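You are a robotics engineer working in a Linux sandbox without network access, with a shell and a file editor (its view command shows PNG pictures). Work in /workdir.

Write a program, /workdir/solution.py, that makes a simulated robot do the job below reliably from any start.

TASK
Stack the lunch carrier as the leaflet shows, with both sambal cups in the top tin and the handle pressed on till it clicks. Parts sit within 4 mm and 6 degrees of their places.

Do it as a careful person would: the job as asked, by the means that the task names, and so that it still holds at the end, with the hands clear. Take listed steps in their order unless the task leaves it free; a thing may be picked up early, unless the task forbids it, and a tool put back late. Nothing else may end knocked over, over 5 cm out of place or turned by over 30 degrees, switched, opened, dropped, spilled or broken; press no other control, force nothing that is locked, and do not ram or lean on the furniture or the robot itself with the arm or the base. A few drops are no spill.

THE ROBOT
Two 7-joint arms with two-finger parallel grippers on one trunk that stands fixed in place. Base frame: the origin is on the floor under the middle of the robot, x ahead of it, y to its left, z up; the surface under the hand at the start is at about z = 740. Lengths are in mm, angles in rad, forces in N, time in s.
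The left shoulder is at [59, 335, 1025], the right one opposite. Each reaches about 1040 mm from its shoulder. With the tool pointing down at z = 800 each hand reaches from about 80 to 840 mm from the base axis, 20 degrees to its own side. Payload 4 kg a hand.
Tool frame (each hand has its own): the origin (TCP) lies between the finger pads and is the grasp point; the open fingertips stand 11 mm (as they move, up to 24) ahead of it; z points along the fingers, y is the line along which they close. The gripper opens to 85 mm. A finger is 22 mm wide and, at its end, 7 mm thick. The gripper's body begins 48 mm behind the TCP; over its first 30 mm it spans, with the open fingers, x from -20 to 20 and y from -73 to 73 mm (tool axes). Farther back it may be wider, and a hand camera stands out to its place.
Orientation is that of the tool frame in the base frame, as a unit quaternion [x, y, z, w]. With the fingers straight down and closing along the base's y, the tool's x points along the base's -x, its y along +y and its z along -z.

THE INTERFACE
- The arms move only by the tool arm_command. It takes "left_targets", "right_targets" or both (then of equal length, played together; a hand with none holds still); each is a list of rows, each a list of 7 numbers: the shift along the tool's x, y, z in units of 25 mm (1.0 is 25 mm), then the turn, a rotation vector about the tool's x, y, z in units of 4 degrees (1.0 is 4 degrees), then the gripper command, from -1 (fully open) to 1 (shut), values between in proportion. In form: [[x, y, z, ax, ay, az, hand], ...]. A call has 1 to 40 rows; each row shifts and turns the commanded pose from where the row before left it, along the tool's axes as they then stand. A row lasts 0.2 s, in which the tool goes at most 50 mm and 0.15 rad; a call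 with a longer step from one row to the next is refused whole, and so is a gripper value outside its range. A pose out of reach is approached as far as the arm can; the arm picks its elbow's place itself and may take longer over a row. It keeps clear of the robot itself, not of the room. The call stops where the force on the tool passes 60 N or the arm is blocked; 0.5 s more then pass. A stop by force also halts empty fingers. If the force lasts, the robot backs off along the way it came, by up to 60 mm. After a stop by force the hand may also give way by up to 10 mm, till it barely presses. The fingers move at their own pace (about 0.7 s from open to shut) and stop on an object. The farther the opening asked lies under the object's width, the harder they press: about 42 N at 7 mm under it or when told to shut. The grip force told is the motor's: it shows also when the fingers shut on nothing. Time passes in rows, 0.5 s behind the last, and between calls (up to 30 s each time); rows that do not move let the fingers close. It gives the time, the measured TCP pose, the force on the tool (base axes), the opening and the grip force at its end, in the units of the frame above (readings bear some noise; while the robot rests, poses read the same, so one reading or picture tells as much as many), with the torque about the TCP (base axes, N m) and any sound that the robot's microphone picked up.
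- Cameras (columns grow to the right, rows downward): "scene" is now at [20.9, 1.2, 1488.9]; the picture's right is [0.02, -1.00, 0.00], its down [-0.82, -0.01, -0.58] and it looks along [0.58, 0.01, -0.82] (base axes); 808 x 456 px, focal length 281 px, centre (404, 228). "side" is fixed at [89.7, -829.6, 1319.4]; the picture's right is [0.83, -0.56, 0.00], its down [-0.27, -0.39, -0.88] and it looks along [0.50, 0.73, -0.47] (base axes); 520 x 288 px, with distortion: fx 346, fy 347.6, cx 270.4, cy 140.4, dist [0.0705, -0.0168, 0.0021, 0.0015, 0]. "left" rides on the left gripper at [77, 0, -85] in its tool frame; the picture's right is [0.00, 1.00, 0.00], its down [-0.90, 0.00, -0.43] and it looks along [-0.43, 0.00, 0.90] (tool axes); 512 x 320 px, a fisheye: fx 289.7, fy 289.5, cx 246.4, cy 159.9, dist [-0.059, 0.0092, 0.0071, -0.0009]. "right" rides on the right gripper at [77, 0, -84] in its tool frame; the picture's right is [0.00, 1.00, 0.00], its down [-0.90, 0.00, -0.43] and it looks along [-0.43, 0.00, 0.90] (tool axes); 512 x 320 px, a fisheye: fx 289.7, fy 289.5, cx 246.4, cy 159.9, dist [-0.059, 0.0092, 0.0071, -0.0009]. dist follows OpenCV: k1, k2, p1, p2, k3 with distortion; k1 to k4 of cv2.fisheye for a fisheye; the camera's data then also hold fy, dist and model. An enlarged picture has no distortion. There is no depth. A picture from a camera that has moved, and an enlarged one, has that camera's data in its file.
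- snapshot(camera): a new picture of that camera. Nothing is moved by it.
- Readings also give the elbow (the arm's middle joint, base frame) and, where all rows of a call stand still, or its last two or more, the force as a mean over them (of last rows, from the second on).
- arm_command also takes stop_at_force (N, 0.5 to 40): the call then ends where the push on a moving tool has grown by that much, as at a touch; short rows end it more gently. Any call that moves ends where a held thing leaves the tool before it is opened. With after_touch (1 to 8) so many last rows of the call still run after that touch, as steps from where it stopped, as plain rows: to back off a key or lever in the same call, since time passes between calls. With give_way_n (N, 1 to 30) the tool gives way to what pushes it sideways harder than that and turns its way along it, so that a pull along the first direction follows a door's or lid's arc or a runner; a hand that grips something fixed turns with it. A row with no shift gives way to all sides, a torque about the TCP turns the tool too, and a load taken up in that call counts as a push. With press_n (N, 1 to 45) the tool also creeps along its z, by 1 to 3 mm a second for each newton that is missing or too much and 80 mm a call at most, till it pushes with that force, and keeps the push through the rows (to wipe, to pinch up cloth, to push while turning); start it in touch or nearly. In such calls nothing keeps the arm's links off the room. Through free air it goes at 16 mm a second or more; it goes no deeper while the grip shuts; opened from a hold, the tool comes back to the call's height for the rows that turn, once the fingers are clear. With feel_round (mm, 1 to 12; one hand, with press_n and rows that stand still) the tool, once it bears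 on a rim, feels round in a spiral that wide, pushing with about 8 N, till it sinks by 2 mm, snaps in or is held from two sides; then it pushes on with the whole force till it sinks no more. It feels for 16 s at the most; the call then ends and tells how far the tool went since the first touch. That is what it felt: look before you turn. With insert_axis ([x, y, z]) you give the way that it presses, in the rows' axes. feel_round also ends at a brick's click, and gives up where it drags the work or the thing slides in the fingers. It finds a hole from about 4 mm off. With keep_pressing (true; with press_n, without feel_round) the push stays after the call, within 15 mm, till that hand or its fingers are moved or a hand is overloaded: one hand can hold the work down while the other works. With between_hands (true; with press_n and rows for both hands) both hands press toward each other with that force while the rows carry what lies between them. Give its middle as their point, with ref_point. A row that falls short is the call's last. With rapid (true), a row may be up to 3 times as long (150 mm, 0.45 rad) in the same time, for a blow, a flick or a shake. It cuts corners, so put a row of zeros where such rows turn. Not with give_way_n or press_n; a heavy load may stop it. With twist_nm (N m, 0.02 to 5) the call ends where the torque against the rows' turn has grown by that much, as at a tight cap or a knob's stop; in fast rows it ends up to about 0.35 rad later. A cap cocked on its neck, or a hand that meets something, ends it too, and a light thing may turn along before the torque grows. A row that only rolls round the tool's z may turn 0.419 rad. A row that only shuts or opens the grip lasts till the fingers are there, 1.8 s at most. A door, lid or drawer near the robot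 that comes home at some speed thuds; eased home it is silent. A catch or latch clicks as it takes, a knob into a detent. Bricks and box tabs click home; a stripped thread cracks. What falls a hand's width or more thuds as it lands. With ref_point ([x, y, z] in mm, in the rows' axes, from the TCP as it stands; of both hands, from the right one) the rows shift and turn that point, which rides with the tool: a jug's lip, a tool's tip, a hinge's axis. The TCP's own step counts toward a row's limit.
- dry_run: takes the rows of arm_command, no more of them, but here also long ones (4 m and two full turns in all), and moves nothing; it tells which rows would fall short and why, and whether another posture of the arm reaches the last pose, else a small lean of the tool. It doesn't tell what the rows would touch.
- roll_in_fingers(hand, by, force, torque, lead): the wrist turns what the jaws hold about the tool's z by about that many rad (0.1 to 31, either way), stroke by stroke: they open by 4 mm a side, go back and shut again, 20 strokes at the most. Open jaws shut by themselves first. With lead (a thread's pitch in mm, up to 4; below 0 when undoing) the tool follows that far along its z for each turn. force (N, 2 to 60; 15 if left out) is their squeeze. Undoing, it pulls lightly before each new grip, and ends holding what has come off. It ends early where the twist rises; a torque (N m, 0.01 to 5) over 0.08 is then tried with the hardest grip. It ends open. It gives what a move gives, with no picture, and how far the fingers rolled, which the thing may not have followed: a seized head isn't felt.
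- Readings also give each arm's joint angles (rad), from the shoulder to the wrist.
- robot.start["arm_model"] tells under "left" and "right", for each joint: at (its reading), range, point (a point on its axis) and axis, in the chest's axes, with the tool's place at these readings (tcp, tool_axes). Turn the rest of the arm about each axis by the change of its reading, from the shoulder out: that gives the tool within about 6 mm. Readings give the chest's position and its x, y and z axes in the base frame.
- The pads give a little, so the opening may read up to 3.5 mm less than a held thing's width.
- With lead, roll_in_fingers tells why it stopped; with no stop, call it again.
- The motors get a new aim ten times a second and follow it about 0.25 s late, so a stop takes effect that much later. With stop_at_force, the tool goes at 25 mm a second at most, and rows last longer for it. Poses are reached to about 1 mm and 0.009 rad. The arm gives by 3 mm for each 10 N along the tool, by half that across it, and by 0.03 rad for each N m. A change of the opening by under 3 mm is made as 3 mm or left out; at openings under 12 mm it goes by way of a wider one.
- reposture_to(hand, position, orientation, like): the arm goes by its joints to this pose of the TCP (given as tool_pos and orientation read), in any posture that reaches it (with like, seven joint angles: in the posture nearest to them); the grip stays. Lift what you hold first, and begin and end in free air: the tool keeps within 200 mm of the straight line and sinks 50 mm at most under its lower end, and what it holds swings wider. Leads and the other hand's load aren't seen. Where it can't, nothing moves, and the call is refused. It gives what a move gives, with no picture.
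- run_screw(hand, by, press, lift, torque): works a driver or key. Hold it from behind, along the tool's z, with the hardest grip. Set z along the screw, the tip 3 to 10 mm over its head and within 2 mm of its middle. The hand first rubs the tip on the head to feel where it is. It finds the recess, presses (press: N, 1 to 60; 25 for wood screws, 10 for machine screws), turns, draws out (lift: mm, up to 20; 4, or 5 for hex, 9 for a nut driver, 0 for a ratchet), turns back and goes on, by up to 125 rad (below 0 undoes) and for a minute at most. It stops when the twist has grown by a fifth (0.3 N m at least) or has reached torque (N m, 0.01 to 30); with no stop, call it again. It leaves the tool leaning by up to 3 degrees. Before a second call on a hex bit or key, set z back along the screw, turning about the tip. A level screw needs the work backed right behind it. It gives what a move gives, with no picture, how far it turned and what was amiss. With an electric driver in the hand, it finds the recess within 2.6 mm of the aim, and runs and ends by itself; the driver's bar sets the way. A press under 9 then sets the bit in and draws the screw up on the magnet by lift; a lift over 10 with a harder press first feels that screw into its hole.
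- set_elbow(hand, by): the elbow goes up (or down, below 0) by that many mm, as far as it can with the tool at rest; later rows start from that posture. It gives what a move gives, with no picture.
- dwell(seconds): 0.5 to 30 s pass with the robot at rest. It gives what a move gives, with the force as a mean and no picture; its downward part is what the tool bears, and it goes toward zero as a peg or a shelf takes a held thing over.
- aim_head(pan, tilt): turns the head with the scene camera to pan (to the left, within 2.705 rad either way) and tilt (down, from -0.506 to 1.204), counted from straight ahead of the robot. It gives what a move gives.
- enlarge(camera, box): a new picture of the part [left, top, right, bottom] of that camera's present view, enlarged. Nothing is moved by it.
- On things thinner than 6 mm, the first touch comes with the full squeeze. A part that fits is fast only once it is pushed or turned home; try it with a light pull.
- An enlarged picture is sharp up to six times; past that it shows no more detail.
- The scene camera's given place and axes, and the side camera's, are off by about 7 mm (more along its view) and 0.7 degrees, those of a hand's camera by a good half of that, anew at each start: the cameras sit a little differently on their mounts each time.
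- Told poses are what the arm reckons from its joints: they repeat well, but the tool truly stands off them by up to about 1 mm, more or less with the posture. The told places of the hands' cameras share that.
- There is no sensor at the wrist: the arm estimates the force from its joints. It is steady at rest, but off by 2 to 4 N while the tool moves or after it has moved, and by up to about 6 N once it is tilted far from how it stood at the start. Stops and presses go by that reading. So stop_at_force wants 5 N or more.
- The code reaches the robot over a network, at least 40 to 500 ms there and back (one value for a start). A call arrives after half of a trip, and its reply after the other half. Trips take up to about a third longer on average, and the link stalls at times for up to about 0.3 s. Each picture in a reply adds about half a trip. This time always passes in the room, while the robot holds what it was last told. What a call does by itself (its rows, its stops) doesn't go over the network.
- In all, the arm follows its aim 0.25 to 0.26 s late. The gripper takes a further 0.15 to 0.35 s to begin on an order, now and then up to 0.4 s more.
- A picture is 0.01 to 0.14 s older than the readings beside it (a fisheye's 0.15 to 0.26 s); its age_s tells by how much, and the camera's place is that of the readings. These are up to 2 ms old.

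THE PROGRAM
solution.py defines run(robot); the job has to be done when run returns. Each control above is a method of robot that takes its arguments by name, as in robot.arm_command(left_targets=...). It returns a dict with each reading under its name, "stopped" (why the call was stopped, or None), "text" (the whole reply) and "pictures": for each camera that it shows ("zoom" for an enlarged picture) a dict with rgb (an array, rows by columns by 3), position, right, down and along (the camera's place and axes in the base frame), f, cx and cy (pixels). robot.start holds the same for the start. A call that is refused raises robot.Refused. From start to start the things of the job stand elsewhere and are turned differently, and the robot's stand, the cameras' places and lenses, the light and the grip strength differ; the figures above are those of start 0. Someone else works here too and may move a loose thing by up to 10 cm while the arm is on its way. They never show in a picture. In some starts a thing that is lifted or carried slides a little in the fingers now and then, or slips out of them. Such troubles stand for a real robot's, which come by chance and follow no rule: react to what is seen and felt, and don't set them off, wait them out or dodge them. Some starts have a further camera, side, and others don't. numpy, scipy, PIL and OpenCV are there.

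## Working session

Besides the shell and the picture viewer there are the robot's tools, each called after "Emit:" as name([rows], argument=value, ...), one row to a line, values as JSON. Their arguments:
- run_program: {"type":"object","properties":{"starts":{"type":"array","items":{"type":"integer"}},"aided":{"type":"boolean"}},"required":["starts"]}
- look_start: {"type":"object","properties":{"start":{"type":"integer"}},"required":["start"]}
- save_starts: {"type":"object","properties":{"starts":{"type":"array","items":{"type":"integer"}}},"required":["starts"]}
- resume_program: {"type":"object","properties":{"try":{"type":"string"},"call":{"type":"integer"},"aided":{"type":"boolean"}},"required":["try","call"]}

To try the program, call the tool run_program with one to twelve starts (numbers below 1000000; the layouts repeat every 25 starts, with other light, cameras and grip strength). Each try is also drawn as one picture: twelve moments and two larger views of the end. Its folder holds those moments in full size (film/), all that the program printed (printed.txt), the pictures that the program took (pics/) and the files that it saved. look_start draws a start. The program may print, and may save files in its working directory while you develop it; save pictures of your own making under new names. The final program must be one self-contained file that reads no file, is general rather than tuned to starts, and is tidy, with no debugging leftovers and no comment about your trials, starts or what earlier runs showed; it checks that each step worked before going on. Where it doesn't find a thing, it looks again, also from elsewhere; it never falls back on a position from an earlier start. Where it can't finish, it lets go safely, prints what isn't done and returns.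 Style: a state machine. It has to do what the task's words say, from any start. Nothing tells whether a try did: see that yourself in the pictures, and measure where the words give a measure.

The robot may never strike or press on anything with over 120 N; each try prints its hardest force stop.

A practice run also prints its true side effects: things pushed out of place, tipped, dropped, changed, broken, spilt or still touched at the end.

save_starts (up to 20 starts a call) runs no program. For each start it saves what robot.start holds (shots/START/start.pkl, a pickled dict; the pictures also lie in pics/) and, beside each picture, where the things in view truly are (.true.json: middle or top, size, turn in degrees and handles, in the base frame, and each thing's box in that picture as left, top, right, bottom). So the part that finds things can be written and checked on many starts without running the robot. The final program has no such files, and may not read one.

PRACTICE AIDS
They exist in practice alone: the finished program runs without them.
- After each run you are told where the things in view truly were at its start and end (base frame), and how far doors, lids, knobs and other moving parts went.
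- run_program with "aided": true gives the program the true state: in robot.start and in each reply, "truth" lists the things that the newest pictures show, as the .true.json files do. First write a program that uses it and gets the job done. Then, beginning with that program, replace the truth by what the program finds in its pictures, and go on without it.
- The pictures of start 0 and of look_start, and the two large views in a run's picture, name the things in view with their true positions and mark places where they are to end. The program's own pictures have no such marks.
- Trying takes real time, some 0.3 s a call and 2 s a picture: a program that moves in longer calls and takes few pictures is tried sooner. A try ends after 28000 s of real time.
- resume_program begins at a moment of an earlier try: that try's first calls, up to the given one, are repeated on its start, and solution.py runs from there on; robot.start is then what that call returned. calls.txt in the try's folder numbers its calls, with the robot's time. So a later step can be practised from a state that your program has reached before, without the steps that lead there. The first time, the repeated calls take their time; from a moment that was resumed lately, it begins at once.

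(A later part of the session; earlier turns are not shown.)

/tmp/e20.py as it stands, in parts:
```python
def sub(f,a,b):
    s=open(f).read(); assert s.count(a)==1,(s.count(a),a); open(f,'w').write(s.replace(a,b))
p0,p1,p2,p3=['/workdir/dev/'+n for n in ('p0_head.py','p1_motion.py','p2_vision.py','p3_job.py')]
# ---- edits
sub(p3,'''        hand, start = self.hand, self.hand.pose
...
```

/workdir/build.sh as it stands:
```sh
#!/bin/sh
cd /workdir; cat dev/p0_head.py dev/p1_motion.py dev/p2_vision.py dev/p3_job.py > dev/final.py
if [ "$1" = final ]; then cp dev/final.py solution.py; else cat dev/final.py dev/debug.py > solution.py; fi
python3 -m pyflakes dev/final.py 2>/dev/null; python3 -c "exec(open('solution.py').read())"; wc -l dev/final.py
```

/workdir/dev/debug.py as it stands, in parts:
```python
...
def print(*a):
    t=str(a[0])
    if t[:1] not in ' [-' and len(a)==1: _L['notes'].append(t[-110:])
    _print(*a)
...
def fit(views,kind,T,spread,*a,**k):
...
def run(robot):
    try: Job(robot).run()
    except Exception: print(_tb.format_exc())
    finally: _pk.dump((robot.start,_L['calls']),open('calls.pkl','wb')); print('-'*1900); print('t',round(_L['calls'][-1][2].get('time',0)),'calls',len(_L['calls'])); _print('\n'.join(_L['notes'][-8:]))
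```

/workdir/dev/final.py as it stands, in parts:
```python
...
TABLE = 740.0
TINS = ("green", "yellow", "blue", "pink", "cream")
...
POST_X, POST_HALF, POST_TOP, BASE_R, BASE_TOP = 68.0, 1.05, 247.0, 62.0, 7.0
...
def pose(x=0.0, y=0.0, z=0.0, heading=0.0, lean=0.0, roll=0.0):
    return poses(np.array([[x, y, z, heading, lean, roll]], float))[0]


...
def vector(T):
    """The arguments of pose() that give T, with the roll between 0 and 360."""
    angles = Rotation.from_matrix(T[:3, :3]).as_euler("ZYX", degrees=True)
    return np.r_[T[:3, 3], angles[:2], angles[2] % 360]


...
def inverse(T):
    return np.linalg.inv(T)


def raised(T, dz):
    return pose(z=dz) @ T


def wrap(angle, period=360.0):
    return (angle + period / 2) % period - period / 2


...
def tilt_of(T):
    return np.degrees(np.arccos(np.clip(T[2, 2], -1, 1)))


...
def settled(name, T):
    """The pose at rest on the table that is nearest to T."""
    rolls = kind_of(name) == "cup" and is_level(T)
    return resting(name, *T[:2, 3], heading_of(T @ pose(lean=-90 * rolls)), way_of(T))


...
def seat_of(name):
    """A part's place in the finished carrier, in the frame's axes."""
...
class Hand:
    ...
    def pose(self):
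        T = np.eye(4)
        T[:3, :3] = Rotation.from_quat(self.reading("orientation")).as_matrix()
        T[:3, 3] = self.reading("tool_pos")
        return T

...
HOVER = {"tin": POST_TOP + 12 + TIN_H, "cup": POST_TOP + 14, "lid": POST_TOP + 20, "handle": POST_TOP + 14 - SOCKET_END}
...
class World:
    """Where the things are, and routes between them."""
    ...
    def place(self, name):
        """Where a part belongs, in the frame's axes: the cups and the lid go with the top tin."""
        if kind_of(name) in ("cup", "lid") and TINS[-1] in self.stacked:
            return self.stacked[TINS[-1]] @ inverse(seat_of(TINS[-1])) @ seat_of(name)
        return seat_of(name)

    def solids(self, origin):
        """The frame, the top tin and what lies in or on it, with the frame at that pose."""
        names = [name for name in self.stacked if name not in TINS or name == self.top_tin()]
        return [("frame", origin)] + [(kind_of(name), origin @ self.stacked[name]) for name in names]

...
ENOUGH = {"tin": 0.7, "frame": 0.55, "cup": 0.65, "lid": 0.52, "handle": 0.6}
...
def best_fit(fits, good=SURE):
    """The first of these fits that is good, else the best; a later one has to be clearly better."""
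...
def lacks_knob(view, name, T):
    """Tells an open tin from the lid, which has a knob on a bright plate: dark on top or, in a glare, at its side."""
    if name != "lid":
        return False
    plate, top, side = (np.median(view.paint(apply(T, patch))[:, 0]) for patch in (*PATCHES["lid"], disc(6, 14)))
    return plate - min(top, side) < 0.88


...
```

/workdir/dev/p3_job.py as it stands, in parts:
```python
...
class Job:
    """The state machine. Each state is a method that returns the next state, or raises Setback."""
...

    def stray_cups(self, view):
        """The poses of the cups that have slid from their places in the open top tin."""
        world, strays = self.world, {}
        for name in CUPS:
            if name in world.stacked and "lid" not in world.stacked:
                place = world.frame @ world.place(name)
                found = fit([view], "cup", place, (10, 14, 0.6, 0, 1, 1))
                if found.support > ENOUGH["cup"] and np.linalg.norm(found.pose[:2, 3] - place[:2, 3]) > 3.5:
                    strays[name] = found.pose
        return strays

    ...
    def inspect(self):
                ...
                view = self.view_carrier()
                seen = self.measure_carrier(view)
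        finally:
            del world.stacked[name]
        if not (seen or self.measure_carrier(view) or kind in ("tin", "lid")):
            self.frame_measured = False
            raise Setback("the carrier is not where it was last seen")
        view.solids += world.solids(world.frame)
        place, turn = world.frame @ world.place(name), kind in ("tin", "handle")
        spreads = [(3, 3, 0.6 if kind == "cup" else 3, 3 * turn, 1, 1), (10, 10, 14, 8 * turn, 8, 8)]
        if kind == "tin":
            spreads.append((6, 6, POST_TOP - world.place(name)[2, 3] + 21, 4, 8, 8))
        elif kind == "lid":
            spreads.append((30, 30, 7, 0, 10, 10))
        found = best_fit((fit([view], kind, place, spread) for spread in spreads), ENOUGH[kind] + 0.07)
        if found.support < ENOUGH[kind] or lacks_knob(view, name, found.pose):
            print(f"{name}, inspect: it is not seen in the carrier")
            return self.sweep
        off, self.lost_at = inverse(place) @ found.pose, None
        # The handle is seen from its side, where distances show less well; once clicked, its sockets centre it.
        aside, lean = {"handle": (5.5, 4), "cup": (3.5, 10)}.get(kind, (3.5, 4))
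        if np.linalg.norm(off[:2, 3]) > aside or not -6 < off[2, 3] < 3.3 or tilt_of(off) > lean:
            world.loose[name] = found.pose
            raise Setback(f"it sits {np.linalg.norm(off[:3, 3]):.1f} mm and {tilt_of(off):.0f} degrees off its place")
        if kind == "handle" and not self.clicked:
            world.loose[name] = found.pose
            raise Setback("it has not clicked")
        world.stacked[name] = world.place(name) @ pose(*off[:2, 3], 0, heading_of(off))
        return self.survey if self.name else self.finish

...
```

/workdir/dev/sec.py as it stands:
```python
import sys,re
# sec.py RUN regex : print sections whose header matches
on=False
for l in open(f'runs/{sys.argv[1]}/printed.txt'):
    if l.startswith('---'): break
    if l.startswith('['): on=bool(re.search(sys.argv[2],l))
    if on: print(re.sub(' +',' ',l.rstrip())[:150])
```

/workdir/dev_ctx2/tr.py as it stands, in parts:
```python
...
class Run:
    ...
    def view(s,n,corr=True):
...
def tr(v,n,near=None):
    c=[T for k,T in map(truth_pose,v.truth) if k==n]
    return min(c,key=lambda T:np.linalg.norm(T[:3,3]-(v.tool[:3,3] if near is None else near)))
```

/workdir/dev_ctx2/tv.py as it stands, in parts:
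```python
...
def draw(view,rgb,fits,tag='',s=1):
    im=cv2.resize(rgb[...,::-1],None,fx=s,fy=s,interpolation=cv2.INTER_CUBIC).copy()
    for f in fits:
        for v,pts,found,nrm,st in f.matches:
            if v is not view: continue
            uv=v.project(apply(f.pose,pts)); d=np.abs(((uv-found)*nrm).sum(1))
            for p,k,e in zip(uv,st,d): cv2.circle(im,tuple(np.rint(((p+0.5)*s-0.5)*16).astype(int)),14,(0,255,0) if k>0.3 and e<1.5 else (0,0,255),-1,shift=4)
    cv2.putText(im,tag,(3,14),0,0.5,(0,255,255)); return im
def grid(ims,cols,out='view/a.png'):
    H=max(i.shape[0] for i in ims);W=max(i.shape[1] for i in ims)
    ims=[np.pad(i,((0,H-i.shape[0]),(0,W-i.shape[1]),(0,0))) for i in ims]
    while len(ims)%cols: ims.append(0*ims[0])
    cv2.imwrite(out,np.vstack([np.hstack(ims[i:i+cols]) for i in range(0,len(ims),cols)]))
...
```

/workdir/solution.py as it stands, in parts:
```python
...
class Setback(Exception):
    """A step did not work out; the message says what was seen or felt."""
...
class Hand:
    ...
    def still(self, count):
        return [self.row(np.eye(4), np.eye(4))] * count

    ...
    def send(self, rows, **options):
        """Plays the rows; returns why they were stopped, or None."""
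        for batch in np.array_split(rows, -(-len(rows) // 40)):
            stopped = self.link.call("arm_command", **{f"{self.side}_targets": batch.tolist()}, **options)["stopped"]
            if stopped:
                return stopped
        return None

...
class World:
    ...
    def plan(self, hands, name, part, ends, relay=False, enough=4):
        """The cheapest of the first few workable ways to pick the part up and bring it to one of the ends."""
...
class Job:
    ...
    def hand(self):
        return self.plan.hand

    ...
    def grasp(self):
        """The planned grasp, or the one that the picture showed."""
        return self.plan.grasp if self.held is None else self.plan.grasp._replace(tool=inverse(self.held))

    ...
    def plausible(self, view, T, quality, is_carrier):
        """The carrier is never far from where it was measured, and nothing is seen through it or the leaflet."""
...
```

Emit:
run_program(starts=[106,110], aided=true)

```text
start 106: the program ran to its end; ended at 1432 s after 588 calls; force stops 1, the hardest at 67 N; side effects: rantang handle on the floor; picture: runs/023_start106/film.png
truly, at the start (base frame, mm): lunch carrier frame middle [695.0, 20.0, 863.0], turned 2.0 degrees; green lunch tin middle [675.0, -176.0, 763.0], turned 49.0 degrees; yellow lunch tin middle [485.0, 438.0, 763.0], turned 16.0 degrees; blue lunch tin middle [467.0, -218.0, 763.0], turned -164.0 degrees; pink lunch tin middle [668.0, 239.0, 763.0], turned -93.0 degrees; cream lunch tin middle [493.0, 49.0, 763.0], turned -62.0 degrees; sambal cup middle [741.0, -353.0, 753.0], turned -67.0 degrees; sambal cup middle [622.0, -407.0, 753.0], turned 76.0 degrees; lunch carrier lid middle [477.0, -463.0, 756.0], turned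 -159.0 degrees; lunch carrier handle middle [726.0, 421.0, 749.0], turned -90.0 degrees
truly, at the end (base frame, mm): lunch carrier frame middle [696.0, 20.0, 863.0], turned 2.0 degrees; green lunch tin middle [696.0, 19.0, 767.0], turned 2.0 degrees; yellow lunch tin middle [696.0, 21.0, 809.0], turned -178.0 degrees; blue lunch tin middle [695.0, 19.0, 851.0], turned -178.0 degrees; pink lunch tin middle [696.0, 19.0, 893.0], turned -177.0 degrees; cream lunch tin middle [694.0, 19.0, 935.0], turned -178.0 degrees; sambal cup middle [667.0, 18.0, 932.0], turned -60.0 degrees; sambal cup middle [725.0, 20.0, 932.0], turned 35.0 degrees; lunch carrier lid middle [695.0, 20.0, 968.0], turned -113.0 degrees; lunch carrier handle middle [437.0, -104.0, 9.0], turned 161.0 degrees
36 d [-4.8 -6.4  7.9  7.8 -5.5  3.4] err [ 246.1   93.8 1027.1] 29.0
handle, inspect: it is not seen in the carrier
[1226s #514] handle sweep
      seen 0 of 1 missing set()
      seen 0 of 1 missing set()
      seen 0 of 1 missing set()
      seen 0 of 1 missing set()
      seen 0 of 1 missing set()
      seen 0 of 1 missing set()
      seen 0 of 1 missing set()
      seen 0 of 1 missing set()
handle, sweep: the part is not to be seen on the table
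[1284s #535] handle recover
[1284s #535] handle survey
      seen 1 of 1 missing set()
[1288s #538] handle inspect
      fit#540 lid s5 sup 1.00 d [-0.1  0.1  0.1  0.   0.   0. ] err [-0.8 -0.5  0.1] -0.0
      fit#540 handle s3 sup 0.29 d [-1.   0.1 -1.9  2.3  0.5  0.6] err [ 249.5  100.6 1017.3] 23.6
      fit#540 handle s10 sup 0.33 d [-2.3 -0.6  2.2  2.4 -0.1  1.4] err [ 248.2   99.8 1021.4] 23.7
handle, inspect: it is not seen in the carrier
[1297s #540] handle sweep
      seen 0 of 1 missing set()
      seen 0 of 1 missing set()
      seen 0 of 1 missing set()
      seen 0 of 1 missing set()
      seen 0 of 1 missing set()
      seen 0 of 1 missing set()
      seen 0 of 1 missing set()
      seen 0 of 1 missing set()
handle, sweep: the part is not to be seen on the table
[1356s #561] handle recover
[1356s #561] handle survey
      seen 1 of 1 missing set()
[1360s #564] handle inspect
      fit#566 lid s5 sup 1.00 d [ 0.3 -0.3 -0.8  0.   0.   0. ] err [-0.5 -0.9 -0.8] -0.0
      fit#566 handle s3 sup 0.29 d [-1.  -0.2 -2.6  2.4  0.6  0.9] err [ 249.9   99.9 1016.6] 23.7
      fit#566 handle s10 sup 0.33 d [-2.6 -0.9  1.2  2.4 -1.4  1.7] err [ 248.3   99.2 1020.4] 23.7
handle, inspect: it is not seen in the carrier
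[1369s #566] handle sweep
      seen 0 of 1 missing set()
      seen 0 of 1 missing set()
      seen 0 of 1 missing set()
      seen 0 of 1 missing set()
      seen 0 of 1 missing set()
      seen 0 of 1 missing set()
      seen 0 of 1 missing set()
      seen 0 of 1 missing set()
handle, sweep: the part is not to be seen on the table
[1428s #587] handle give_up
[1428s #587] handle finish
Not done: handle
---
t 1432 calls 588
handle, sweep: the part is not to be seen on the table
handle, inspect: it is not seen in the carrier
handle, sweep: the part is not to be seen on the table
handle, inspect: it is not seen in the carrier
handle, sweep: the part is not to be seen on the table
handle, inspect: it is not seen in the carrier
handle, sweep: the part is not to be seen on the table
Not done: handle

start 110: the program ran to its end; ended at 1124 s after 406 calls; force stops 0; side effects: none; picture: runs/023_start110/film.png
truly, at the start (base frame, mm): lunch carrier frame middle [704.0, -54.0, 863.0], turned 98.0 degrees; green lunch tin middle [655.0, -226.0, 763.0], turned 175.0 degrees; yellow lunch tin middle [547.0, 360.0, 763.0], turned 95.0 degrees; blue lunch tin middle [474.0, -211.0, 763.0], turned 107.0 degrees; pink lunch tin middle [706.0, 108.0, 763.0], turned -177.0 degrees; cream lunch tin middle [516.0, 178.0, 763.0], turned -100.0 degrees; sambal cup middle [762.0, -486.0, 753.0], turned 130.0 degrees; sambal cup middle [659.0, -440.0, 753.0], turned 119.0 degrees; lunch carrier lid middle [485.0, -408.0, 756.0], turned 104.0 degrees; lunch carrier handle middle [690.0, 319.0, 749.0], turned 91.0 degrees
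truly, at the end (base frame, mm): lunch carrier frame middle [670.0, -56.0, 863.0], turned 82.0 degrees; green lunch tin middle [669.0, -55.0, 767.0], turned -98.0 degrees; yellow lunch tin middle [671.0, -55.0, 809.0], turned 81.0 degrees; blue lunch tin middle [671.0, -57.0, 851.0], turned 82.0 degrees; pink lunch tin middle [671.0, -56.0, 893.0], turned 82.0 degrees; cream lunch tin middle [670.0, -55.0, 935.0], turned -98.0 degrees; sambal cup middle [668.0, -25.0, 932.0], turned -147.0 degrees; sambal cup middle [685.0, -84.0, 940.0], turned 101.0 degrees; lunch carrier lid middle [485.0, -408.0, 756.0], turned 104.0 degrees; lunch carrier handle middle [690.0, 319.0, 749.0], turned 91.0 degrees
 right relay 5.4 lean -48.0 end [510.    0.  762.6  45. ]
[976s #367] cup 2 look
      fit#370 cup s14.0 sup 0.15 d [-9.1  9.2  2.2  0.   0.   0. ] err [-229.3 -641.4 -189.3] tilt 180/83
cup 2, look: it is not where it was last seen
[989s #370] cup 2 recover
[989s #370] cup 2 survey
      seen 3 of 3 missing set()
[1000s #374] cup 2 inspect
      fit#376 tin s5 sup 0.95 d [ 0.6  0.1  0.6 -0.   0.   0. ] err [-1.3 -0.1  0.6] 0.2
      fit#376 frame s1.2 sup 0.96 d [-0.   0.  -0.1  0.   0.   0. ] err [-0.8 -0.2  0.4] -0.3
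      fit#376 cup s3 sup 0.20 d [-2.  -4.9  0.7  0.   0.2 -0.5] err [-15.5  -2.5  -6.8] tilt 1/83
      fit#376 cup s10 sup 0.44 d [ -5.4  -8.   21.2  -0.3 -14.9   4.3] err [-13.5  -2.8  14.2] tilt 15/83
cup 2, inspect: it is not seen in the carrier
[1016s #376] cup 2 sweep
      seen 1 of 3 missing {'handle'}
      seen 1 of 3 missing {'handle'}
      seen 1 of 3 missing {'handle'}
      seen 0 of 3 missing {'handle', 'lid'}
      seen 0 of 3 missing {'handle', 'lid'}
      seen 1 of 3 missing {'lid'}
      seen 1 of 3 missing {'lid'}
      seen 1 of 3 missing {'lid'}
cup 2, sweep: the part is not to be seen on the table
[1069s #393] cup 2 recover
[1069s #393] cup 2 survey
      seen 3 of 3 missing set()
[1075s #396] cup 2 inspect
      fit#398 tin s5 sup 0.95 d [-0.7 -0.1  0.1  0.   0.   0. ] err [-1.3 -0.8  0.1] 0.2
      fit#398 frame s1.2 sup 0.96 d [ 0.   0.  -0.6 -0.   0.   0. ] err [-0.9 -0.9 -0.1] -0.4
      fit#398 cup s3 sup 0.20 d [ 3.   3.2 -0.1 -0.  -0.6  1.1] err [-23.2   3.1  -7.6] tilt 1/83
      fit#398 cup s10 sup 0.44 d [  6.5 -11.    3.4  -0.1   9.2  -7.3] err [-7.   2.1 -3.8] tilt 12/83
cup 2, inspect: it is not seen in the carrier
[1090s #398] cup 2 sweep
      seen 2 of 4 missing {'handle'}
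[1094s #400] cup 2 choose
      plan right relay 5.4 lean -48.0 end [510.    0.  762.6  45. ]
[1100s #401] cup 2 look
      fit#404 cup s14.0 sup 0.14 d [-8.6  8.8  1.3  0.   0.   0. ] err [-228.6 -641.5 -188.4] tilt 180/83
cup 2, look: it is not where it was last seen
[1113s #404] cup 2 give_up
[1113s #404] cup 2 finish
Not done: cup 2, lid, handle
---
t 1124 calls 406
cup 2, sweep: the part is not to be seen on the table
cup 2, inspect: it is not seen in the carrier
cup 2, look: it is not where it was last seen
cup 2, inspect: it is not seen in the carrier
cup 2, sweep: the part is not to be seen on the table
cup 2, inspect: it is not seen in the carrier
cup 2, look: it is not where it was last seen
Not done: cup 2, lid, handle
```

```bash
cd /workdir && ./build.sh final && grep -c EXPERIMENT solution.py; sed -i "s/print('-'\*1900)/print('-'*1900)/" dev/debug.py
grep -n -E "X |STOPPED|^[a-z].*, [a-z_]+: " runs/023_start106/printed.txt | head -24 | cut -c1-200; echo; grep -n -E "X |STOPPED|^[a-z].*, [a-z_]+: " runs/023_start110/printed.txt | head -12 | cut -c1-200
```

```text
1830 dev/final.py
0
84:   X drop at hover
85:blue, align: X injected
105:blue, inspect: it sits 101.2 mm and 11 degrees off its place
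113:      STOPPED stopped in row 10 (left hand): the force on the tool passed its limit at 67 N (the readings are from after the stop); the commanded pose is now the measured one
114:blue, look: the left arm was stopped in row 10 (left hand): the force on the tool passed its limit at 67 N (the readings are from after the stop); the commanded pose is now the measured one
122:blue, look: it is not where it was last seen
148:   X wrong hold
154:pink, seat: it is not seen in the fingers
225:   X cup aside
251:   X drop at hover
252:cup 2, align: X injected
275:   X setback with lid held
276:lid, seat: X injected
338:   X drop askew
339:lid, seat: X injected
367:lid, inspect: it sits 11.0 mm and 10 degrees off its place
389:   X wrong hold
416:   X drop at hover
417:handle, align: X injected
426:handle, inspect: it is not seen in the carrier
436:handle, sweep: the part is not to be seen on the table
444:handle, inspect: it is not seen in the carrier
454:handle, sweep: the part is not to be seen on the table
462:handle, inspect: it is not seen in the carrier

84:blue, look: it is not where it was last seen
96:   X drop at hover
97:blue, align: X injected
133:   X wrong hold
186:   X cup aside
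200:   X drop at hover
201:cup 2, align: X injected
208:cup 2, inspect: it is not seen in the carrier
215:cup 2, look: it is not where it was last seen
224:cup 2, inspect: it is not seen in the carrier
234:cup 2, sweep: the part is not to be seen on the table
243:cup 2, inspect: it is not seen in the carrier
```

```bash
cd /workdir && sed -n 84,160p runs/023_start106/printed.txt | sed -E 's/ +/ /g; s/fit#//' | cut -c1-120
```

```text
 X drop at hover
blue, align: X injected
[241s #96] blue recover
[244s #98] blue inspect
 100 tin s5 sup 0.32 d [-1.5 0.5 1.5 -2.6 0. 0. ] err [-1.4 -0.5 43.5] -2.5
 100 tin s20 sup 0.29 d [-3.5 0.6 1.1 -2.6 0. 0. ] err [-3.4 -0.5 43.1] -2.5
 100 tin s20 sup 0.26 d [ -0. 5.3 -0.8 -14.1 0. 0. ] err [-2.7 3.5 41.2] 16.0
 100 tin s20 sup 0.29 d [-2.1 0.9 0.5 12.3 0. 0. ] err [-1.2 0.7 42.5] -17.6
 100 tin s20 sup 0.21 d [ 1.7 1.3 -0.5 -11.6 0. 0. ] err [-0.3 1.1 41.5] 48.5
 100 tin s20 sup 0.27 d [ 2.5 -1.7 0.5 19.5 0. 0. ] err [ 0. -4. 42.5] -40.4
 100 tin s20 sup 0.23 d [ 2.8 5.8 1.7 12.3 0. 0. ] err [-5.7 1.6 43.7] -77.6
 100 tin s5 sup 0.39 d [ 0.8 0.1 -0.5 -0.1 0. 0. ] err [-0.1 -0.6 -0.5] -0.3
 100 tin s20 sup 0.28 d [ -6.3 -3.5 -1.1 -17.9 0. 0. ] err [-7.1 -4.5 -1.1] -18.1
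 100 tin s20 sup 0.22 d [-7.6 0.7 -0.8 13.4 0. 0. ] err [-7.7 -4.7 -0.8] 43.2
 100 tin s20 sup 0.30 d [ 1.5 -11.7 -1.3 -10.3 0. 0. ] err [ -4.9 -11.2 -1.3] -40.5
 100 tin s20 sup 0.23 d [ -6. 5. -0.4 -16.6 0. 0. ] err [-7.8 -4.7 -0.4] 43.2
 100 tin s20 sup 0.30 d [ 7.6 -10.1 -0.6 1. 0. 0. ] err [ -4.7 -11.7 -0.6] -59.2
 100 tin s20 sup 0.19 d [ 2.1 4. -0.8 11.3 0. 0. ] err [-4.2 -0.2 -0.8] -78.9
 100 tin s3 sup 0.32 d [-3.5 0.8 2.1 -2.5 -0.7 -0.6] err [-3.3 -0.3 44.1] -2.4
 100 tin s10 sup 0.35 d [ -5.9 1.2 0.2 -1.8 -10.1 -3.1] err [-5.8 -0. 42.2] -1.7
 100 tin s6 sup 0.90 d [ -5.5 2.4 -101. -1.8 -4.6 -10.2] err [ -5.5 1.2 -17. ] -1.7
blue, inspect: it sits 101.2 mm and 11 degrees off its place
[246s #100] blue recover
[246s #100] blue survey
 seen 7 of 8 missing {'blue'}
[253s #103] blue choose
 plan left 1.0 lean 20.0 end [ 695.1 20.3 874. -178.4]
[253s #103] blue look
 105 tin s14 sup 0.82 d [-0.8 2.5 0.3 -3.2 -0.3 -4.6] err [ -6.2 3.7 -17.2] -4.8
 STOPPED stopped in row 10 (left hand): the force on the tool passed its limit at 67 N (the readings are from after the 
blue, look: the left arm was stopped in row 10 (left hand): the force on the tool passed its limit at 67 N (the readings
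[268s #106] blue recover
[268s #106] blue survey
 seen 6 of 8 missing {'blue'}
[274s #109] blue choose
 plan right 1.2 lean 20.0 end [ 695.1 20.3 874. -178.4]
[274s #109] blue look
 111 tin s14 sup 0.54 d [ 2.3 -2.2 -6.2 -9.1 -3.6 10.2] err [ -3.7 0.9 -22.4] -12.9
blue, look: it is not where it was last seen
[288s #111] blue recover
[288s #111] blue survey
 seen 6 of 7 missing set()
[294s #114] blue inspect
 116 tin s5 sup 0.97 d [ 1.3 -1.3 0.3 0.4 0. 0. ] err [ 1.4 0.1 -0.7] -0.0
 116 frame s1.2 sup 0.86 d [ 0.5 -0.3 -0.8 -0.1 0. 0. ] err [ 1. -1.2 -0.3] -0.1
 116 tin s3 sup 0.98 d [-0.4 0.4 0.5 0.1 0.6 -0.2] err [ 1.6 0.2 -0.5] -0.1
[306s #116] pink survey
 seen 6 of 7 missing set()
[311s #119] pink choose
 plan left 1.0 lean 20.0 end [ 697. 18.8 916. -178.1]
[311s #119] pink look
 121 tin s14.0 sup 0.91 d [ 0.1 -0.4 0. -0.2 0. 0. ] err [-0.3 -0. 0. ] 0.4
 123 tin s4.0 sup 0.93 d [ 0.2 0.2 -0.3 -0.3 0. 0. ] err [-0.5 0.2 -0.3] 0.1
[324s #123] pink take
 128 tin s2 sup 0.96 d [ 1.6 -1.2 0.2 -2.2 -0.3 0.5] err [-0.5 0.9 -0.5] 0.0
[331s #128] pink carry
[338s #129] pink align
 131 tin s2 sup 0.95 d [-0.3 0.7 -0.1 -0. 0.1 -0. ] err [ 0.4 -0.7 0.1] 0.1
 131 tin s4 sup 0.81 d [-1.5 -0.1 1.1 0. 0. 0. ] err [0.1 0. 0.1] -0.1
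 131 frame s3 sup 1.00 d [0.7 0.2 0. 0. 0. 0. ] err [ 0.2 -1.1 0.5] -0.1
 off [ -0.1 -0.3 129.3 -0.3 0.2 0.2] F [ 0.8 -1.7 -3.4] w 4.0
[339s #132] pink thread
 138 tin s2 sup 0.93 d [-0.1 -0.1 -0. 0.1 -0. 0.1] err [ 0.4 0. -0.5] 0.3
 off [-1. 0. 79.5 0.3 -0.1 -0.1] F [ 0.9 -0.9 -1.5] w 4.0
 X wrong hold
[348s #138] pink seat
 143 tin s2 sup 0.50 d [ 0.9 -0.7 -2. -0.4 3.1 -1.2] err [-1. 0.8 6.5] -0.5
 143 tin s4 sup 0.63 d [ 0. -3.9 -5.7 3.5 1.2 -1.9] err [-0.2 4.1 2.8] 3.4
 143 tin s10 sup 0.67 d [-0.2 -3.1 -6.8 2.9 0.4 -1.6] err [0. 3.3 1.7] 2.8
 143 tin s18 sup 0.71 d [-0.3 -2.2 -8. 1.9 -0.8 -1.1] err [0.1 2.4 0.5] 1.8
pink, seat: it is not seen in the fingers
[356s #143] pink recover
 144 tin s2 sup 0.48 d [ 1.3 -2.8 -1.2 0.8 2.8 -2.5] err [-1.5 2.9 7.2] 0.7
 144 tin s4 sup 0.64 d [ 0. -3.9 -5.6 3.3 1.4 -2.1] err [-0.2 4.1 2.9] 3.3
 144 tin s10 sup 0.72 d [-0.2 -2.2 -8. 1.9 -0.9 -1.1] err [0.1 2.4 0.4] 1.8
 144 tin s18 sup 0.72 d [-1. 0.1 -9.8 0.8 -1.3 -0.3] err [ 1. 0.1 -1.4] 0.8
[356s #144] pink survey
```

```bash
cd /workdir && cat > /tmp/e24.py <<'EOF'
exec(open('/tmp/e20.py').read().split('# ---- edits')[0])
sub(p3,'''        place, turn = world.frame @ world.place(name), kind in ("tin", "handle")
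        spreads = [(3, 3, 0.6 if kind == "cup" else 3, 3 * turn, 1, 1), (10, 10, 14, 8 * turn, 8, 8)]
        if kind == "tin":
            spreads.append((6, 6, POST_TOP - world.place(name)[2, 3] + 21, 4, 8, 8))
        elif kind == "lid":
            spreads.append((30, 30, 7, 0, 10, 10))
        found = best_fit((fit([view], kind, place, spread) for spread in spreads), ENOUGH[kind] + 0.07)
        if found.support < ENOUGH[kind] or lacks_knob(view, name, found.pose):
''','''        place = world.frame @ world.place(name)
        found = best_fit(self.fits_in_carrier(view, place), ENOUGH[kind] + 0.07)
        if not found or found.support < ENOUGH[kind] or lacks_knob(view, name, found.pose):
''')
sub(p3,'''        if np.linalg.norm(off[:2, 3]) > aside or not -6 < off[2, 3] < 3.3 or tilt_of(off) > lean:
''','''        if np.linalg.norm(off[:2, 3]) > aside or off[2, 3] > 3.3 or tilt_of(off) > lean:
''')
sub(p3,'''    def stray_cups(self, view):
''','''    def fits_in_carrier(self, view, place):
        """Fits of the part in work: at its place, then askew or stuck over it. It can't be under its place."""
        kind, turns = self.kind, self.kind in ("tin", "handle")
        searches = [(0, (3, 3, 0.6 if kind == "cup" else 3, 3 * turns, 1, 1)), (7, (10, 10, 7, 8 * turns, 8, 8))]
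        if kind == "tin":
            searches += [(rise, (6, 6, 5, 4, 12, 12)) for rise in np.arange(21, TABLE + HOVER[kind] - place[2, 3], 7)]
        elif kind == "lid":
            searches.append((5, (30, 30, 5, 0, 10, 10)))
        for rise, spread in searches:
            found = fit([view], kind, raised(place, rise), spread)
            if found.pose[2, 3] > place[2, 3] - 6:
                yield found

    def stray_cups(self, view):
''')
EOF
python /tmp/e24.py && ./build.sh final && cat > dev/t33.py <<'EOF'
exec(open('dev/tr.py').read()); exec(open('dev/p3_job.py').read())
R=Run('runs/023_start106'); ims=[]
for n in (100,):
    v=R.view(n); print([(t['name'],t['centre'],t['tilt'],t['yaw']) for t in v.truth if 'blue' in t['name']])
    J=Job.__new__(Job); w=J.world=World(); w.frame=settled('frame',tr(v,'frame')); w.stacked={k:seat_of(k) for k in TINS[:2]}
    v.solids+=w.solids(w.frame); place=w.frame@w.place('blue'); t0=time.time(); fs=[]
    for f in J.fits_in_carrier(v,place):
        fs.append(f); print(round(f.support,2),wrap(vector(inverse(place)@f.pose),720).round(),end=' | ')
    b=best_fit(fs,0.77); print('\nbest',b.support,b.pose[:3,3],tilt_of(b.pose),time.time()-t0)
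    ims.append(draw(v,v.rgb,[b],s=1.2))
grid(ims,1)
EOF
python dev/t33.py
```

```text
1838 dev/final.py
[('blue lunch tin', [694.0, 20.0, 945.0], 8, -177.0)]
0.31 [ -3.  -1.   1.  -2.   0. 359.] | 0.38 [ -5.   0.  -0.  -2. -10. 357.] | 0.34 [ -6.   2.  14.  -2.   2. 350.] | 0.28 [  8.   6.  34.   1. -14.  15.] | 0.35 [  6.   4.  42.  -5. -12. 356.] | 0.34 [  5.   4.  48.  -5. -11. 359.] | 0.38 [ 7. -7. 56. -0.  6.  5.] | 0.46 [ 6. -3. 63.  3. 11.  4.] | 0.44 [ 9. -3. 62.  1. 15.  3.] | 0.5 [ 6. -3. 66.  1. 14.  6.] | 0.48 [  5.  -1.  82.   3.   1. 359.] | 0.78 [ 2. -1. 93.  0.  9.  3.] | 0.81 [ 2. -1. 93.  0.  9.  2.] | 0.81 [ 2. -1. 93.  1.  9.  3.] | 0.66 [ 1. -0. 97.  1.  9.  4.] | 0.49 [ -3.   1. 106.   1.  16.   5.] | 0.39 [  0.  -2. 113.  -1.  -4. 354.] | 0.45 [ -2.   1. 123.   2. -10.   9.] | 0.43 [ -3.   2. 128.   3. -12.  12.] | 0.42 [ -5.   2. 134.   2. -14.  14.] | 0.31 [ -7.   2. 142.   1. -17. 355.] | 0.25 [ -7.  -3. 148.  -4. -13. 358.] | 0.3 [  7.  -3. 162.  -5.  16.   8.] | 0.22 [  6.  -2. 163.  -1.  15.  11.] | 
best 0.7846153846153846 [697.04634934  18.70268931 967.21455159] 9.740486431790446 1.6888654232025146
```

View /workdir/view/a.png

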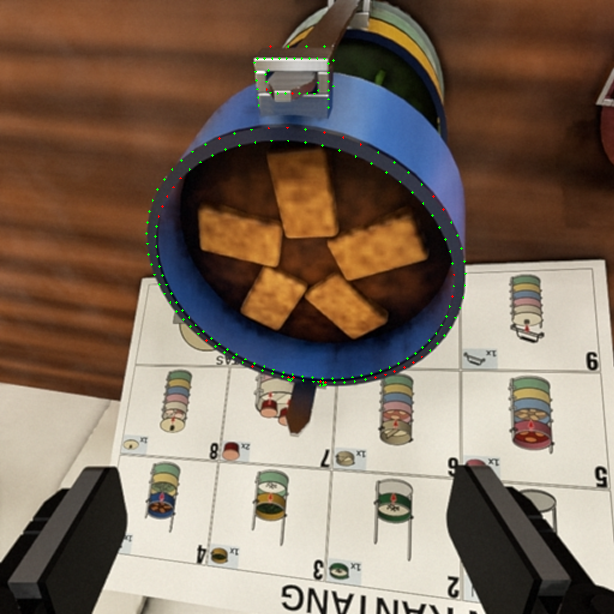

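```bash
cd /workdir && cat > dev/x4.py <<'EOF'


# ---- EXPERIMENT: tins dropped over the uprights
_done=Counter()
_align=Job.align
def align(self):
    n=self.name
    if n in('yellow','blue','pink') and not _done['drop',n]:
        _done['drop',n]+=1; print('   X drop at hover'); self.hand.send([self.hand.still(1)[0][:6]+[1-2*self.plan.grasp.release/85]]); raise Setback('X injected')
    return _align(self)
Job.align=align
_survey=Job.survey
def survey(self):
    return self.finish if self.name=='cream' else _survey(self)
Job.survey=survey
EOF
./build.sh && cat dev/x4.py >> solution.py
```

```text
1838 dev/final.py
```

Emit:
run_program(starts=[106,107], aided=true)

```text
start 106: the program ran to its end; ended at 325 s after 134 calls; force stops 0; side effects: none; picture: runs/024_start106/film.png
truly, at the start (base frame, mm): lunch carrier frame middle [695.0, 20.0, 863.0], turned 2.0 degrees; green lunch tin middle [675.0, -176.0, 763.0], turned 49.0 degrees; yellow lunch tin middle [485.0, 438.0, 763.0], turned 16.0 degrees; blue lunch tin middle [467.0, -218.0, 763.0], turned -164.0 degrees; pink lunch tin middle [668.0, 239.0, 763.0], turned -93.0 degrees; cream lunch tin middle [493.0, 49.0, 763.0], turned -62.0 degrees; sambal cup middle [741.0, -353.0, 753.0], turned -67.0 degrees; sambal cup middle [622.0, -407.0, 753.0], turned 76.0 degrees; lunch carrier lid middle [477.0, -463.0, 756.0], turned -159.0 degrees; lunch carrier handle middle [726.0, 421.0, 749.0], turned -90.0 degrees
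truly, at the end (base frame, mm): lunch carrier frame middle [695.0, 21.0, 863.0], turned 2.0 degrees; green lunch tin middle [694.0, 20.0, 767.0], turned 2.0 degrees; yellow lunch tin middle [695.0, 22.0, 809.0], turned -178.0 degrees; blue lunch tin middle [696.0, 20.0, 851.0], turned -178.0 degrees; pink lunch tin middle [695.0, 22.0, 893.0], turned -178.0 degrees; cream lunch tin middle [493.0, 49.0, 763.0], turned -62.0 degrees; sambal cup middle [741.0, -353.0, 753.0], turned -67.0 degrees; sambal cup middle [622.0, -407.0, 753.0], turned 76.0 degrees; lunch carrier lid middle [477.0, -463.0, 756.0], turned -159.0 degrees; lunch carrier handle middle [726.0, 421.0, 749.0], turned -90.0 degrees
gn: X injected
[315s #129] pink recover
[318s #131] pink inspect
      fit#133 tin s5 sup 0.93 d [-0.5  1.8 -0.7  0.1  0.   0. ] err [ 0.4 -1.1 -0.7] 0.1
      fit#133 frame s1.2 sup 0.85 d [ 0.4 -1.3 -1.9  0.1  0.   0. ] err [ 0.9 -1.4 -1.4] 0.2
      fit#133 tin s3 sup 0.93 d [-0.5  1.3 -0.1 -0.1  0.7  0.4] err [ 0.3 -1.1 -0.1] 0.0
[320s #133] cream finish
Not done: cream, cup 1, cup 2, lid, handle
-------------------------------------------------------------------------------------------------------------------------------------------------------------------------------------------------------------------------------------------------------------------------------------------------------------------------------------------------------------------------------------------------------------------------------------------------------------------------------------------------------------------------------------------------------------------------------------------------------------------------------------------------------------------------------------------------------------------------------------------------------------------------------------------------------------------------------------------------------------------------------------------------------------------------------------------------------------------------------------------------------------------------------------------------------------------------------------------------------------------------------------------------------------------------------------------------------------------------------------------------------------------------------------------------------------------------------------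---------------------------------------------------------------------------------------------------------------------------------------------------------------------------------------------------------------------------------------------------------------------------------------------------------------------------------------------------------------------------------------------------------------------------------------------------------------------------------------------------------------------------------------------------------------------------------------------------------------------------------------
t 325 calls 134
yellow, align: X injected
yellow, inspect: it sits 116.1 mm and 8 degrees off its place
blue, align: X injected
pink, align: X injected
Not done: cream, cup 1, cup 2, lid, handle

start 107: the program ran to its end; ended at 637 s after 224 calls; force stops 0; side effects: none; picture: runs/024_start107/film.png
truly, at the start (base frame, mm): lunch carrier frame middle [615.0, 114.0, 863.0], turned -89.0 degrees; green lunch tin middle [658.0, -127.0, 763.0], turned 87.0 degrees; yellow lunch tin middle [450.0, 519.0, 763.0], turned -92.0 degrees; blue lunch tin middle [459.0, -144.0, 763.0], turned -32.0 degrees; pink lunch tin middle [613.0, 306.0, 763.0], turned 55.0 degrees; cream lunch tin middle [400.0, 159.0, 763.0], turned -41.0 degrees; sambal cup middle [640.0, -435.0, 753.0], turned -88.0 degrees; sambal cup middle [838.0, -216.0, 753.0], turned 159.0 degrees; lunch carrier lid middle [485.0, -385.0, 756.0], turned -177.0 degrees; lunch carrier handle middle [657.0, 512.0, 749.0], turned -168.0 degrees
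truly, at the end (base frame, mm): lunch carrier frame middle [520.0, 110.0, 863.0], turned -86.0 degrees; green lunch tin middle [520.0, 109.0, 767.0], turned 93.0 degrees; yellow lunch tin middle [519.0, 110.0, 809.0], turned -85.0 degrees; blue lunch tin middle [520.0, 110.0, 851.0], turned -86.0 degrees; pink lunch tin middle [526.0, 112.0, 951.0], turned 101.0 degrees; cream lunch tin middle [396.0, 160.0, 763.0], turned -44.0 degrees; sambal cup middle [640.0, -435.0, 753.0], turned -88.0 degrees; sambal cup middle [838.0, -216.0, 753.0], turned 159.0 degrees; lunch carrier lid middle [485.0, -385.0, 756.0], turned -177.0 degrees; lunch carrier handle middle [657.0, 512.0, 749.0], turned -168.0 degrees
measure: the carrier is not where it was last seen
[632s #223] pink give_up
[632s #223] pink finish
Not done: pink, cream, cup 1, cup 2, lid, handle
--------------------------------------------------------------------------------------------------------------------------------------------------------------------------------------------------------------------------------------------------------------------------------------------------------------------------------------------------------------------------------------------------------------------------------------------------------------------------------------------------------------------------------------------------------------------------------------------------------------------------------------------------------------------------------------------------------------------------------------------------------------------------------------------------------------------------------------------------------------------------------------------------------------------------------------------------------------------------------------------------------------------------------------------------------------------------------------------------------------------------------------------------------------------------------------------------------------------------------------------------------------------------------------------------------------------------------------------------------------------------------------------------------------------------------------------------------------------------------------------------------------------------------------------------------------------------------------------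--------------------------------------------------------------------------------------------------------------------------------------------------------------------------------------------------------------------------------------------------------------------------------------------------------------------------------------------------------------------------------
t 637 calls 224
pink, inspect: it is not seen in the carrier
pink, sweep: the part is not to be seen on the table
pink, inspect: it sits 58.0 mm and 6 degrees off its place
pink, measure: the carrier is not where it was last seen
pink, measure: the carrier is not where it was last seen
pink, measure: the carrier is not where it was last seen
pink, measure: the carrier is not where it was last seen
Not done: pink, cream, cup 1, cup 2, lid, handle
```

```bash
cd /workdir && ./build.sh final && grep -c -E "EXPERIMENT|DEV ONLY" solution.py; python dev/sec.py 024_start107 'pink' | sed -E 's/fit#//' | awk '/ tin s(20|6|8) /{ if ($5+0<0.66) next } {print}' | grep -v 'seen [0-9]' | cut -c1-105 | sed -n 1,75p; grep -E '^[a-z].*, [a-z_]+: ' runs/024_start107/printed.txt | head -8
```

```text
1838 dev/final.py
0
[400s #144] pink survey
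[405s #147] pink choose
 plan left 0.1 lean 0.0 end [614.2 116. 916. -88.8]
[405s #147] pink look
 149 tin s14.0 sup 0.85 d [-0.1 0.9 -0.4 -0.1 0. 0. ] err [-0.7 0.3 -0.4] 0.1
 151 tin s4.0 sup 0.85 d [ 0.1 -0.2 0.2 0.1 0. 0. ] err [-0.5 0.2 0.2] 0.1
[421s #151] pink take
 156 tin s2 sup 0.84 d [-0.5 -0.9 -1.1 0.2 -0.6 0. ] err [-0.2 0.1 -0.2] -0.5
 156 tin s4 sup 0.85 d [-0.4 -0.9 -1.3 0.3 -0.6 0.1] err [-0.2 0. -0.3] -0.4
 156 tin s10 sup 0.86 d [-0.4 -0.9 -1.1 0.3 -0.6 -0. ] err [-0.2 0. -0.2] -0.4
 156 tin s18 sup 0.86 d [-0.4 -1. -0.9 0.3 -0.6 -0.2] err [-0.3 0.1 0.1] -0.4
[430s #156] pink carry
 X drop at hover
pink, align: X injected
[438s #158] pink recover
[441s #160] pink inspect
 162 tin s5 sup 0.27 d [ 5.2 -3.9 0.3 4.4 0. 0. ] err [ 3.9 5.2 42.3] 4.6
 162 tin s5 sup 0.22 d [ 6. -4.2 1.8 1. 0. 0. ] err [4. 5.1 1.8] 1.1
 162 tin s3 sup 0.37 d [ 4.1 -3.2 1.6 -3.5 -1.2 -0.3] err [ 3.2 4.2 43.6] -3.3
 162 tin s10 sup 0.45 d [-3.5 -6.2 14.1 7.1 0.4 13.2] err [ 7.4 -1.4 -33.9] 7.3
 162 tin s6 sup 0.90 d [ 2.3 -1.9 5. 0.2 7.7 9.3] err [ 3. 4.3 -1. ] 0.4
pink, inspect: it sits 54.1 mm and 12 degrees off its place
[445s #162] pink recover
[445s #162] pink survey
[451s #165] pink choose
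 plan left 0.0 lean 0.0 end [613.1 116.1 916. -88.5]
[451s #165] pink look
 167 tin s14 sup 0.73 d [-0.8 0.5 0.1 -0.1 -0.2 0.2] err [ 2.6 3.6 -0.7] 0.3
 169 tin s4 sup 0.91 d [-0.2 0.6 0.6 -0.3 0.5 -0.8] err [ 2.1 3.5 -0. ] 0.1
[466s #169] pink take
 174 tin s2 sup 0.91 d [-0.6 -0.1 -1.9 0. -0.9 -0.5] err [ 2.5 4.1 -0.9] -1.0
[474s #174] pink carry
pink, carry: it left the fingers
[478s #175] pink recover
[482s #177] pink inspect
 179 tin s5 sup 0.08 d [ 6.4 -2.2 -1.6 1.3 0. 0. ] err [95.2 12.6 40.4] -1.2
 179 tin s5 sup 0.03 d [-0.4 -5.3 -0.1 -4.5 0. 0. ] err [98.3 4.8 -0.1] -7.2
 179 tin s3 sup 0.06 d [-4. -1.7 -2.8 0.6 0.7 -0. ] err [95. 2.1 39.2] -1.8
 179 tin s10 sup 0.08 d [ 7. -10. -5.7 7. -2.2 9. ] err [102.9 13.3 43.3] 4.5
pink, inspect: it is not seen in the carrier
[485s #179] pink sweep
pink, sweep: the part is not to be seen on the table
[546s #198] pink recover
[546s #198] pink survey
[553s #201] pink inspect
 203 tin s5 sup 0.27 d [-2. -6.6 1.1 -1.8 0. 0. ] err [ 5.1 -1.8 43.1] -1.6
 203 tin s5 sup 0.29 d [ 1.2 -0.5 0.6 -0.5 0. 0. ] err [-1.3 -0.1 0.6] -0.5
 203 tin s3 sup 0.24 d [-1.6 -3.3 1.3 -0.3 0.5 0.9] err [ 1.9 -1.7 43.3] -0.1
 203 tin s10 sup 0.33 d [ 0.3 -8.7 1. -3.4 6.7 -8.7] err [ 1.1 -1.4 -50. ] -10.2
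 203 tin s6 sup 0.70 d [ 0.7 -8. 1.4 4.5 -4.4 4.7] err [ 0.4 -1.1 -0.6] -2.2
 203 tin s6 sup 0.66 d [-0.2 -7.9 -5.6 4.7 -6. 4.6] err [ 0.3 -1.9 -0.6] -2.0
pink, inspect: it sits 58.0 mm and 6 degrees off its place
[564s #203] pink recover
[564s #203] pink survey
[571s #206] pink measure
 208 tin s5 sup 0.28 d [ 1.3 -0.6 0.5 -0.5 0. 0. ] err [-1.2 -0. 0.5] -0.4
pink, measure: the carrier is not where it was last seen
[583s #208] pink recover
[583s #208] pink survey
[588s #211] pink measure
 213 tin s5 sup 0.28 d [ 1.2 -0.5 0.9 -0.5 0. 0. ] err [-1.3 -0.1 0.9] -0.4
pink, measure: the carrier is not where it was last seen
[599s #213] pink recover
[599s #213] pink survey
[604s #216] pink measure
 218 tin s5 sup 0.24 d [ 1. -4.3 0.6 -3.4 0. 0. ] err [ 2.5 -0.1 0.6] -3.4
pink, measure: the carrier is not where it was last seen
[615s #218] pink recover
[615s #218] pink survey
[620s #221] pink measure
 223 tin s5 sup 0.24 d [ 1.6 -0.7 1.3 -0.4 0. 0. ] err [-1.1 0.3 1.3] -0.4
pink, measure: the carrier is not where it was last seen
[632s #223] pink give_up
[632s #223] pink finish
Not done: pink, cream, cup 1, cup 2, lid, handle
yellow, look: it is not where it was last seen
yellow, align: X injected
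blue, align: X injected
blue, inspect: it is not seen in the carrier
blue, sweep: the part is not to be seen on the table
blue, inspect: it sits 97.5 mm and 12 degrees off its place
pink, align: X injected
pink, inspect: it sits 54.1 mm and 12 degrees off its place
```

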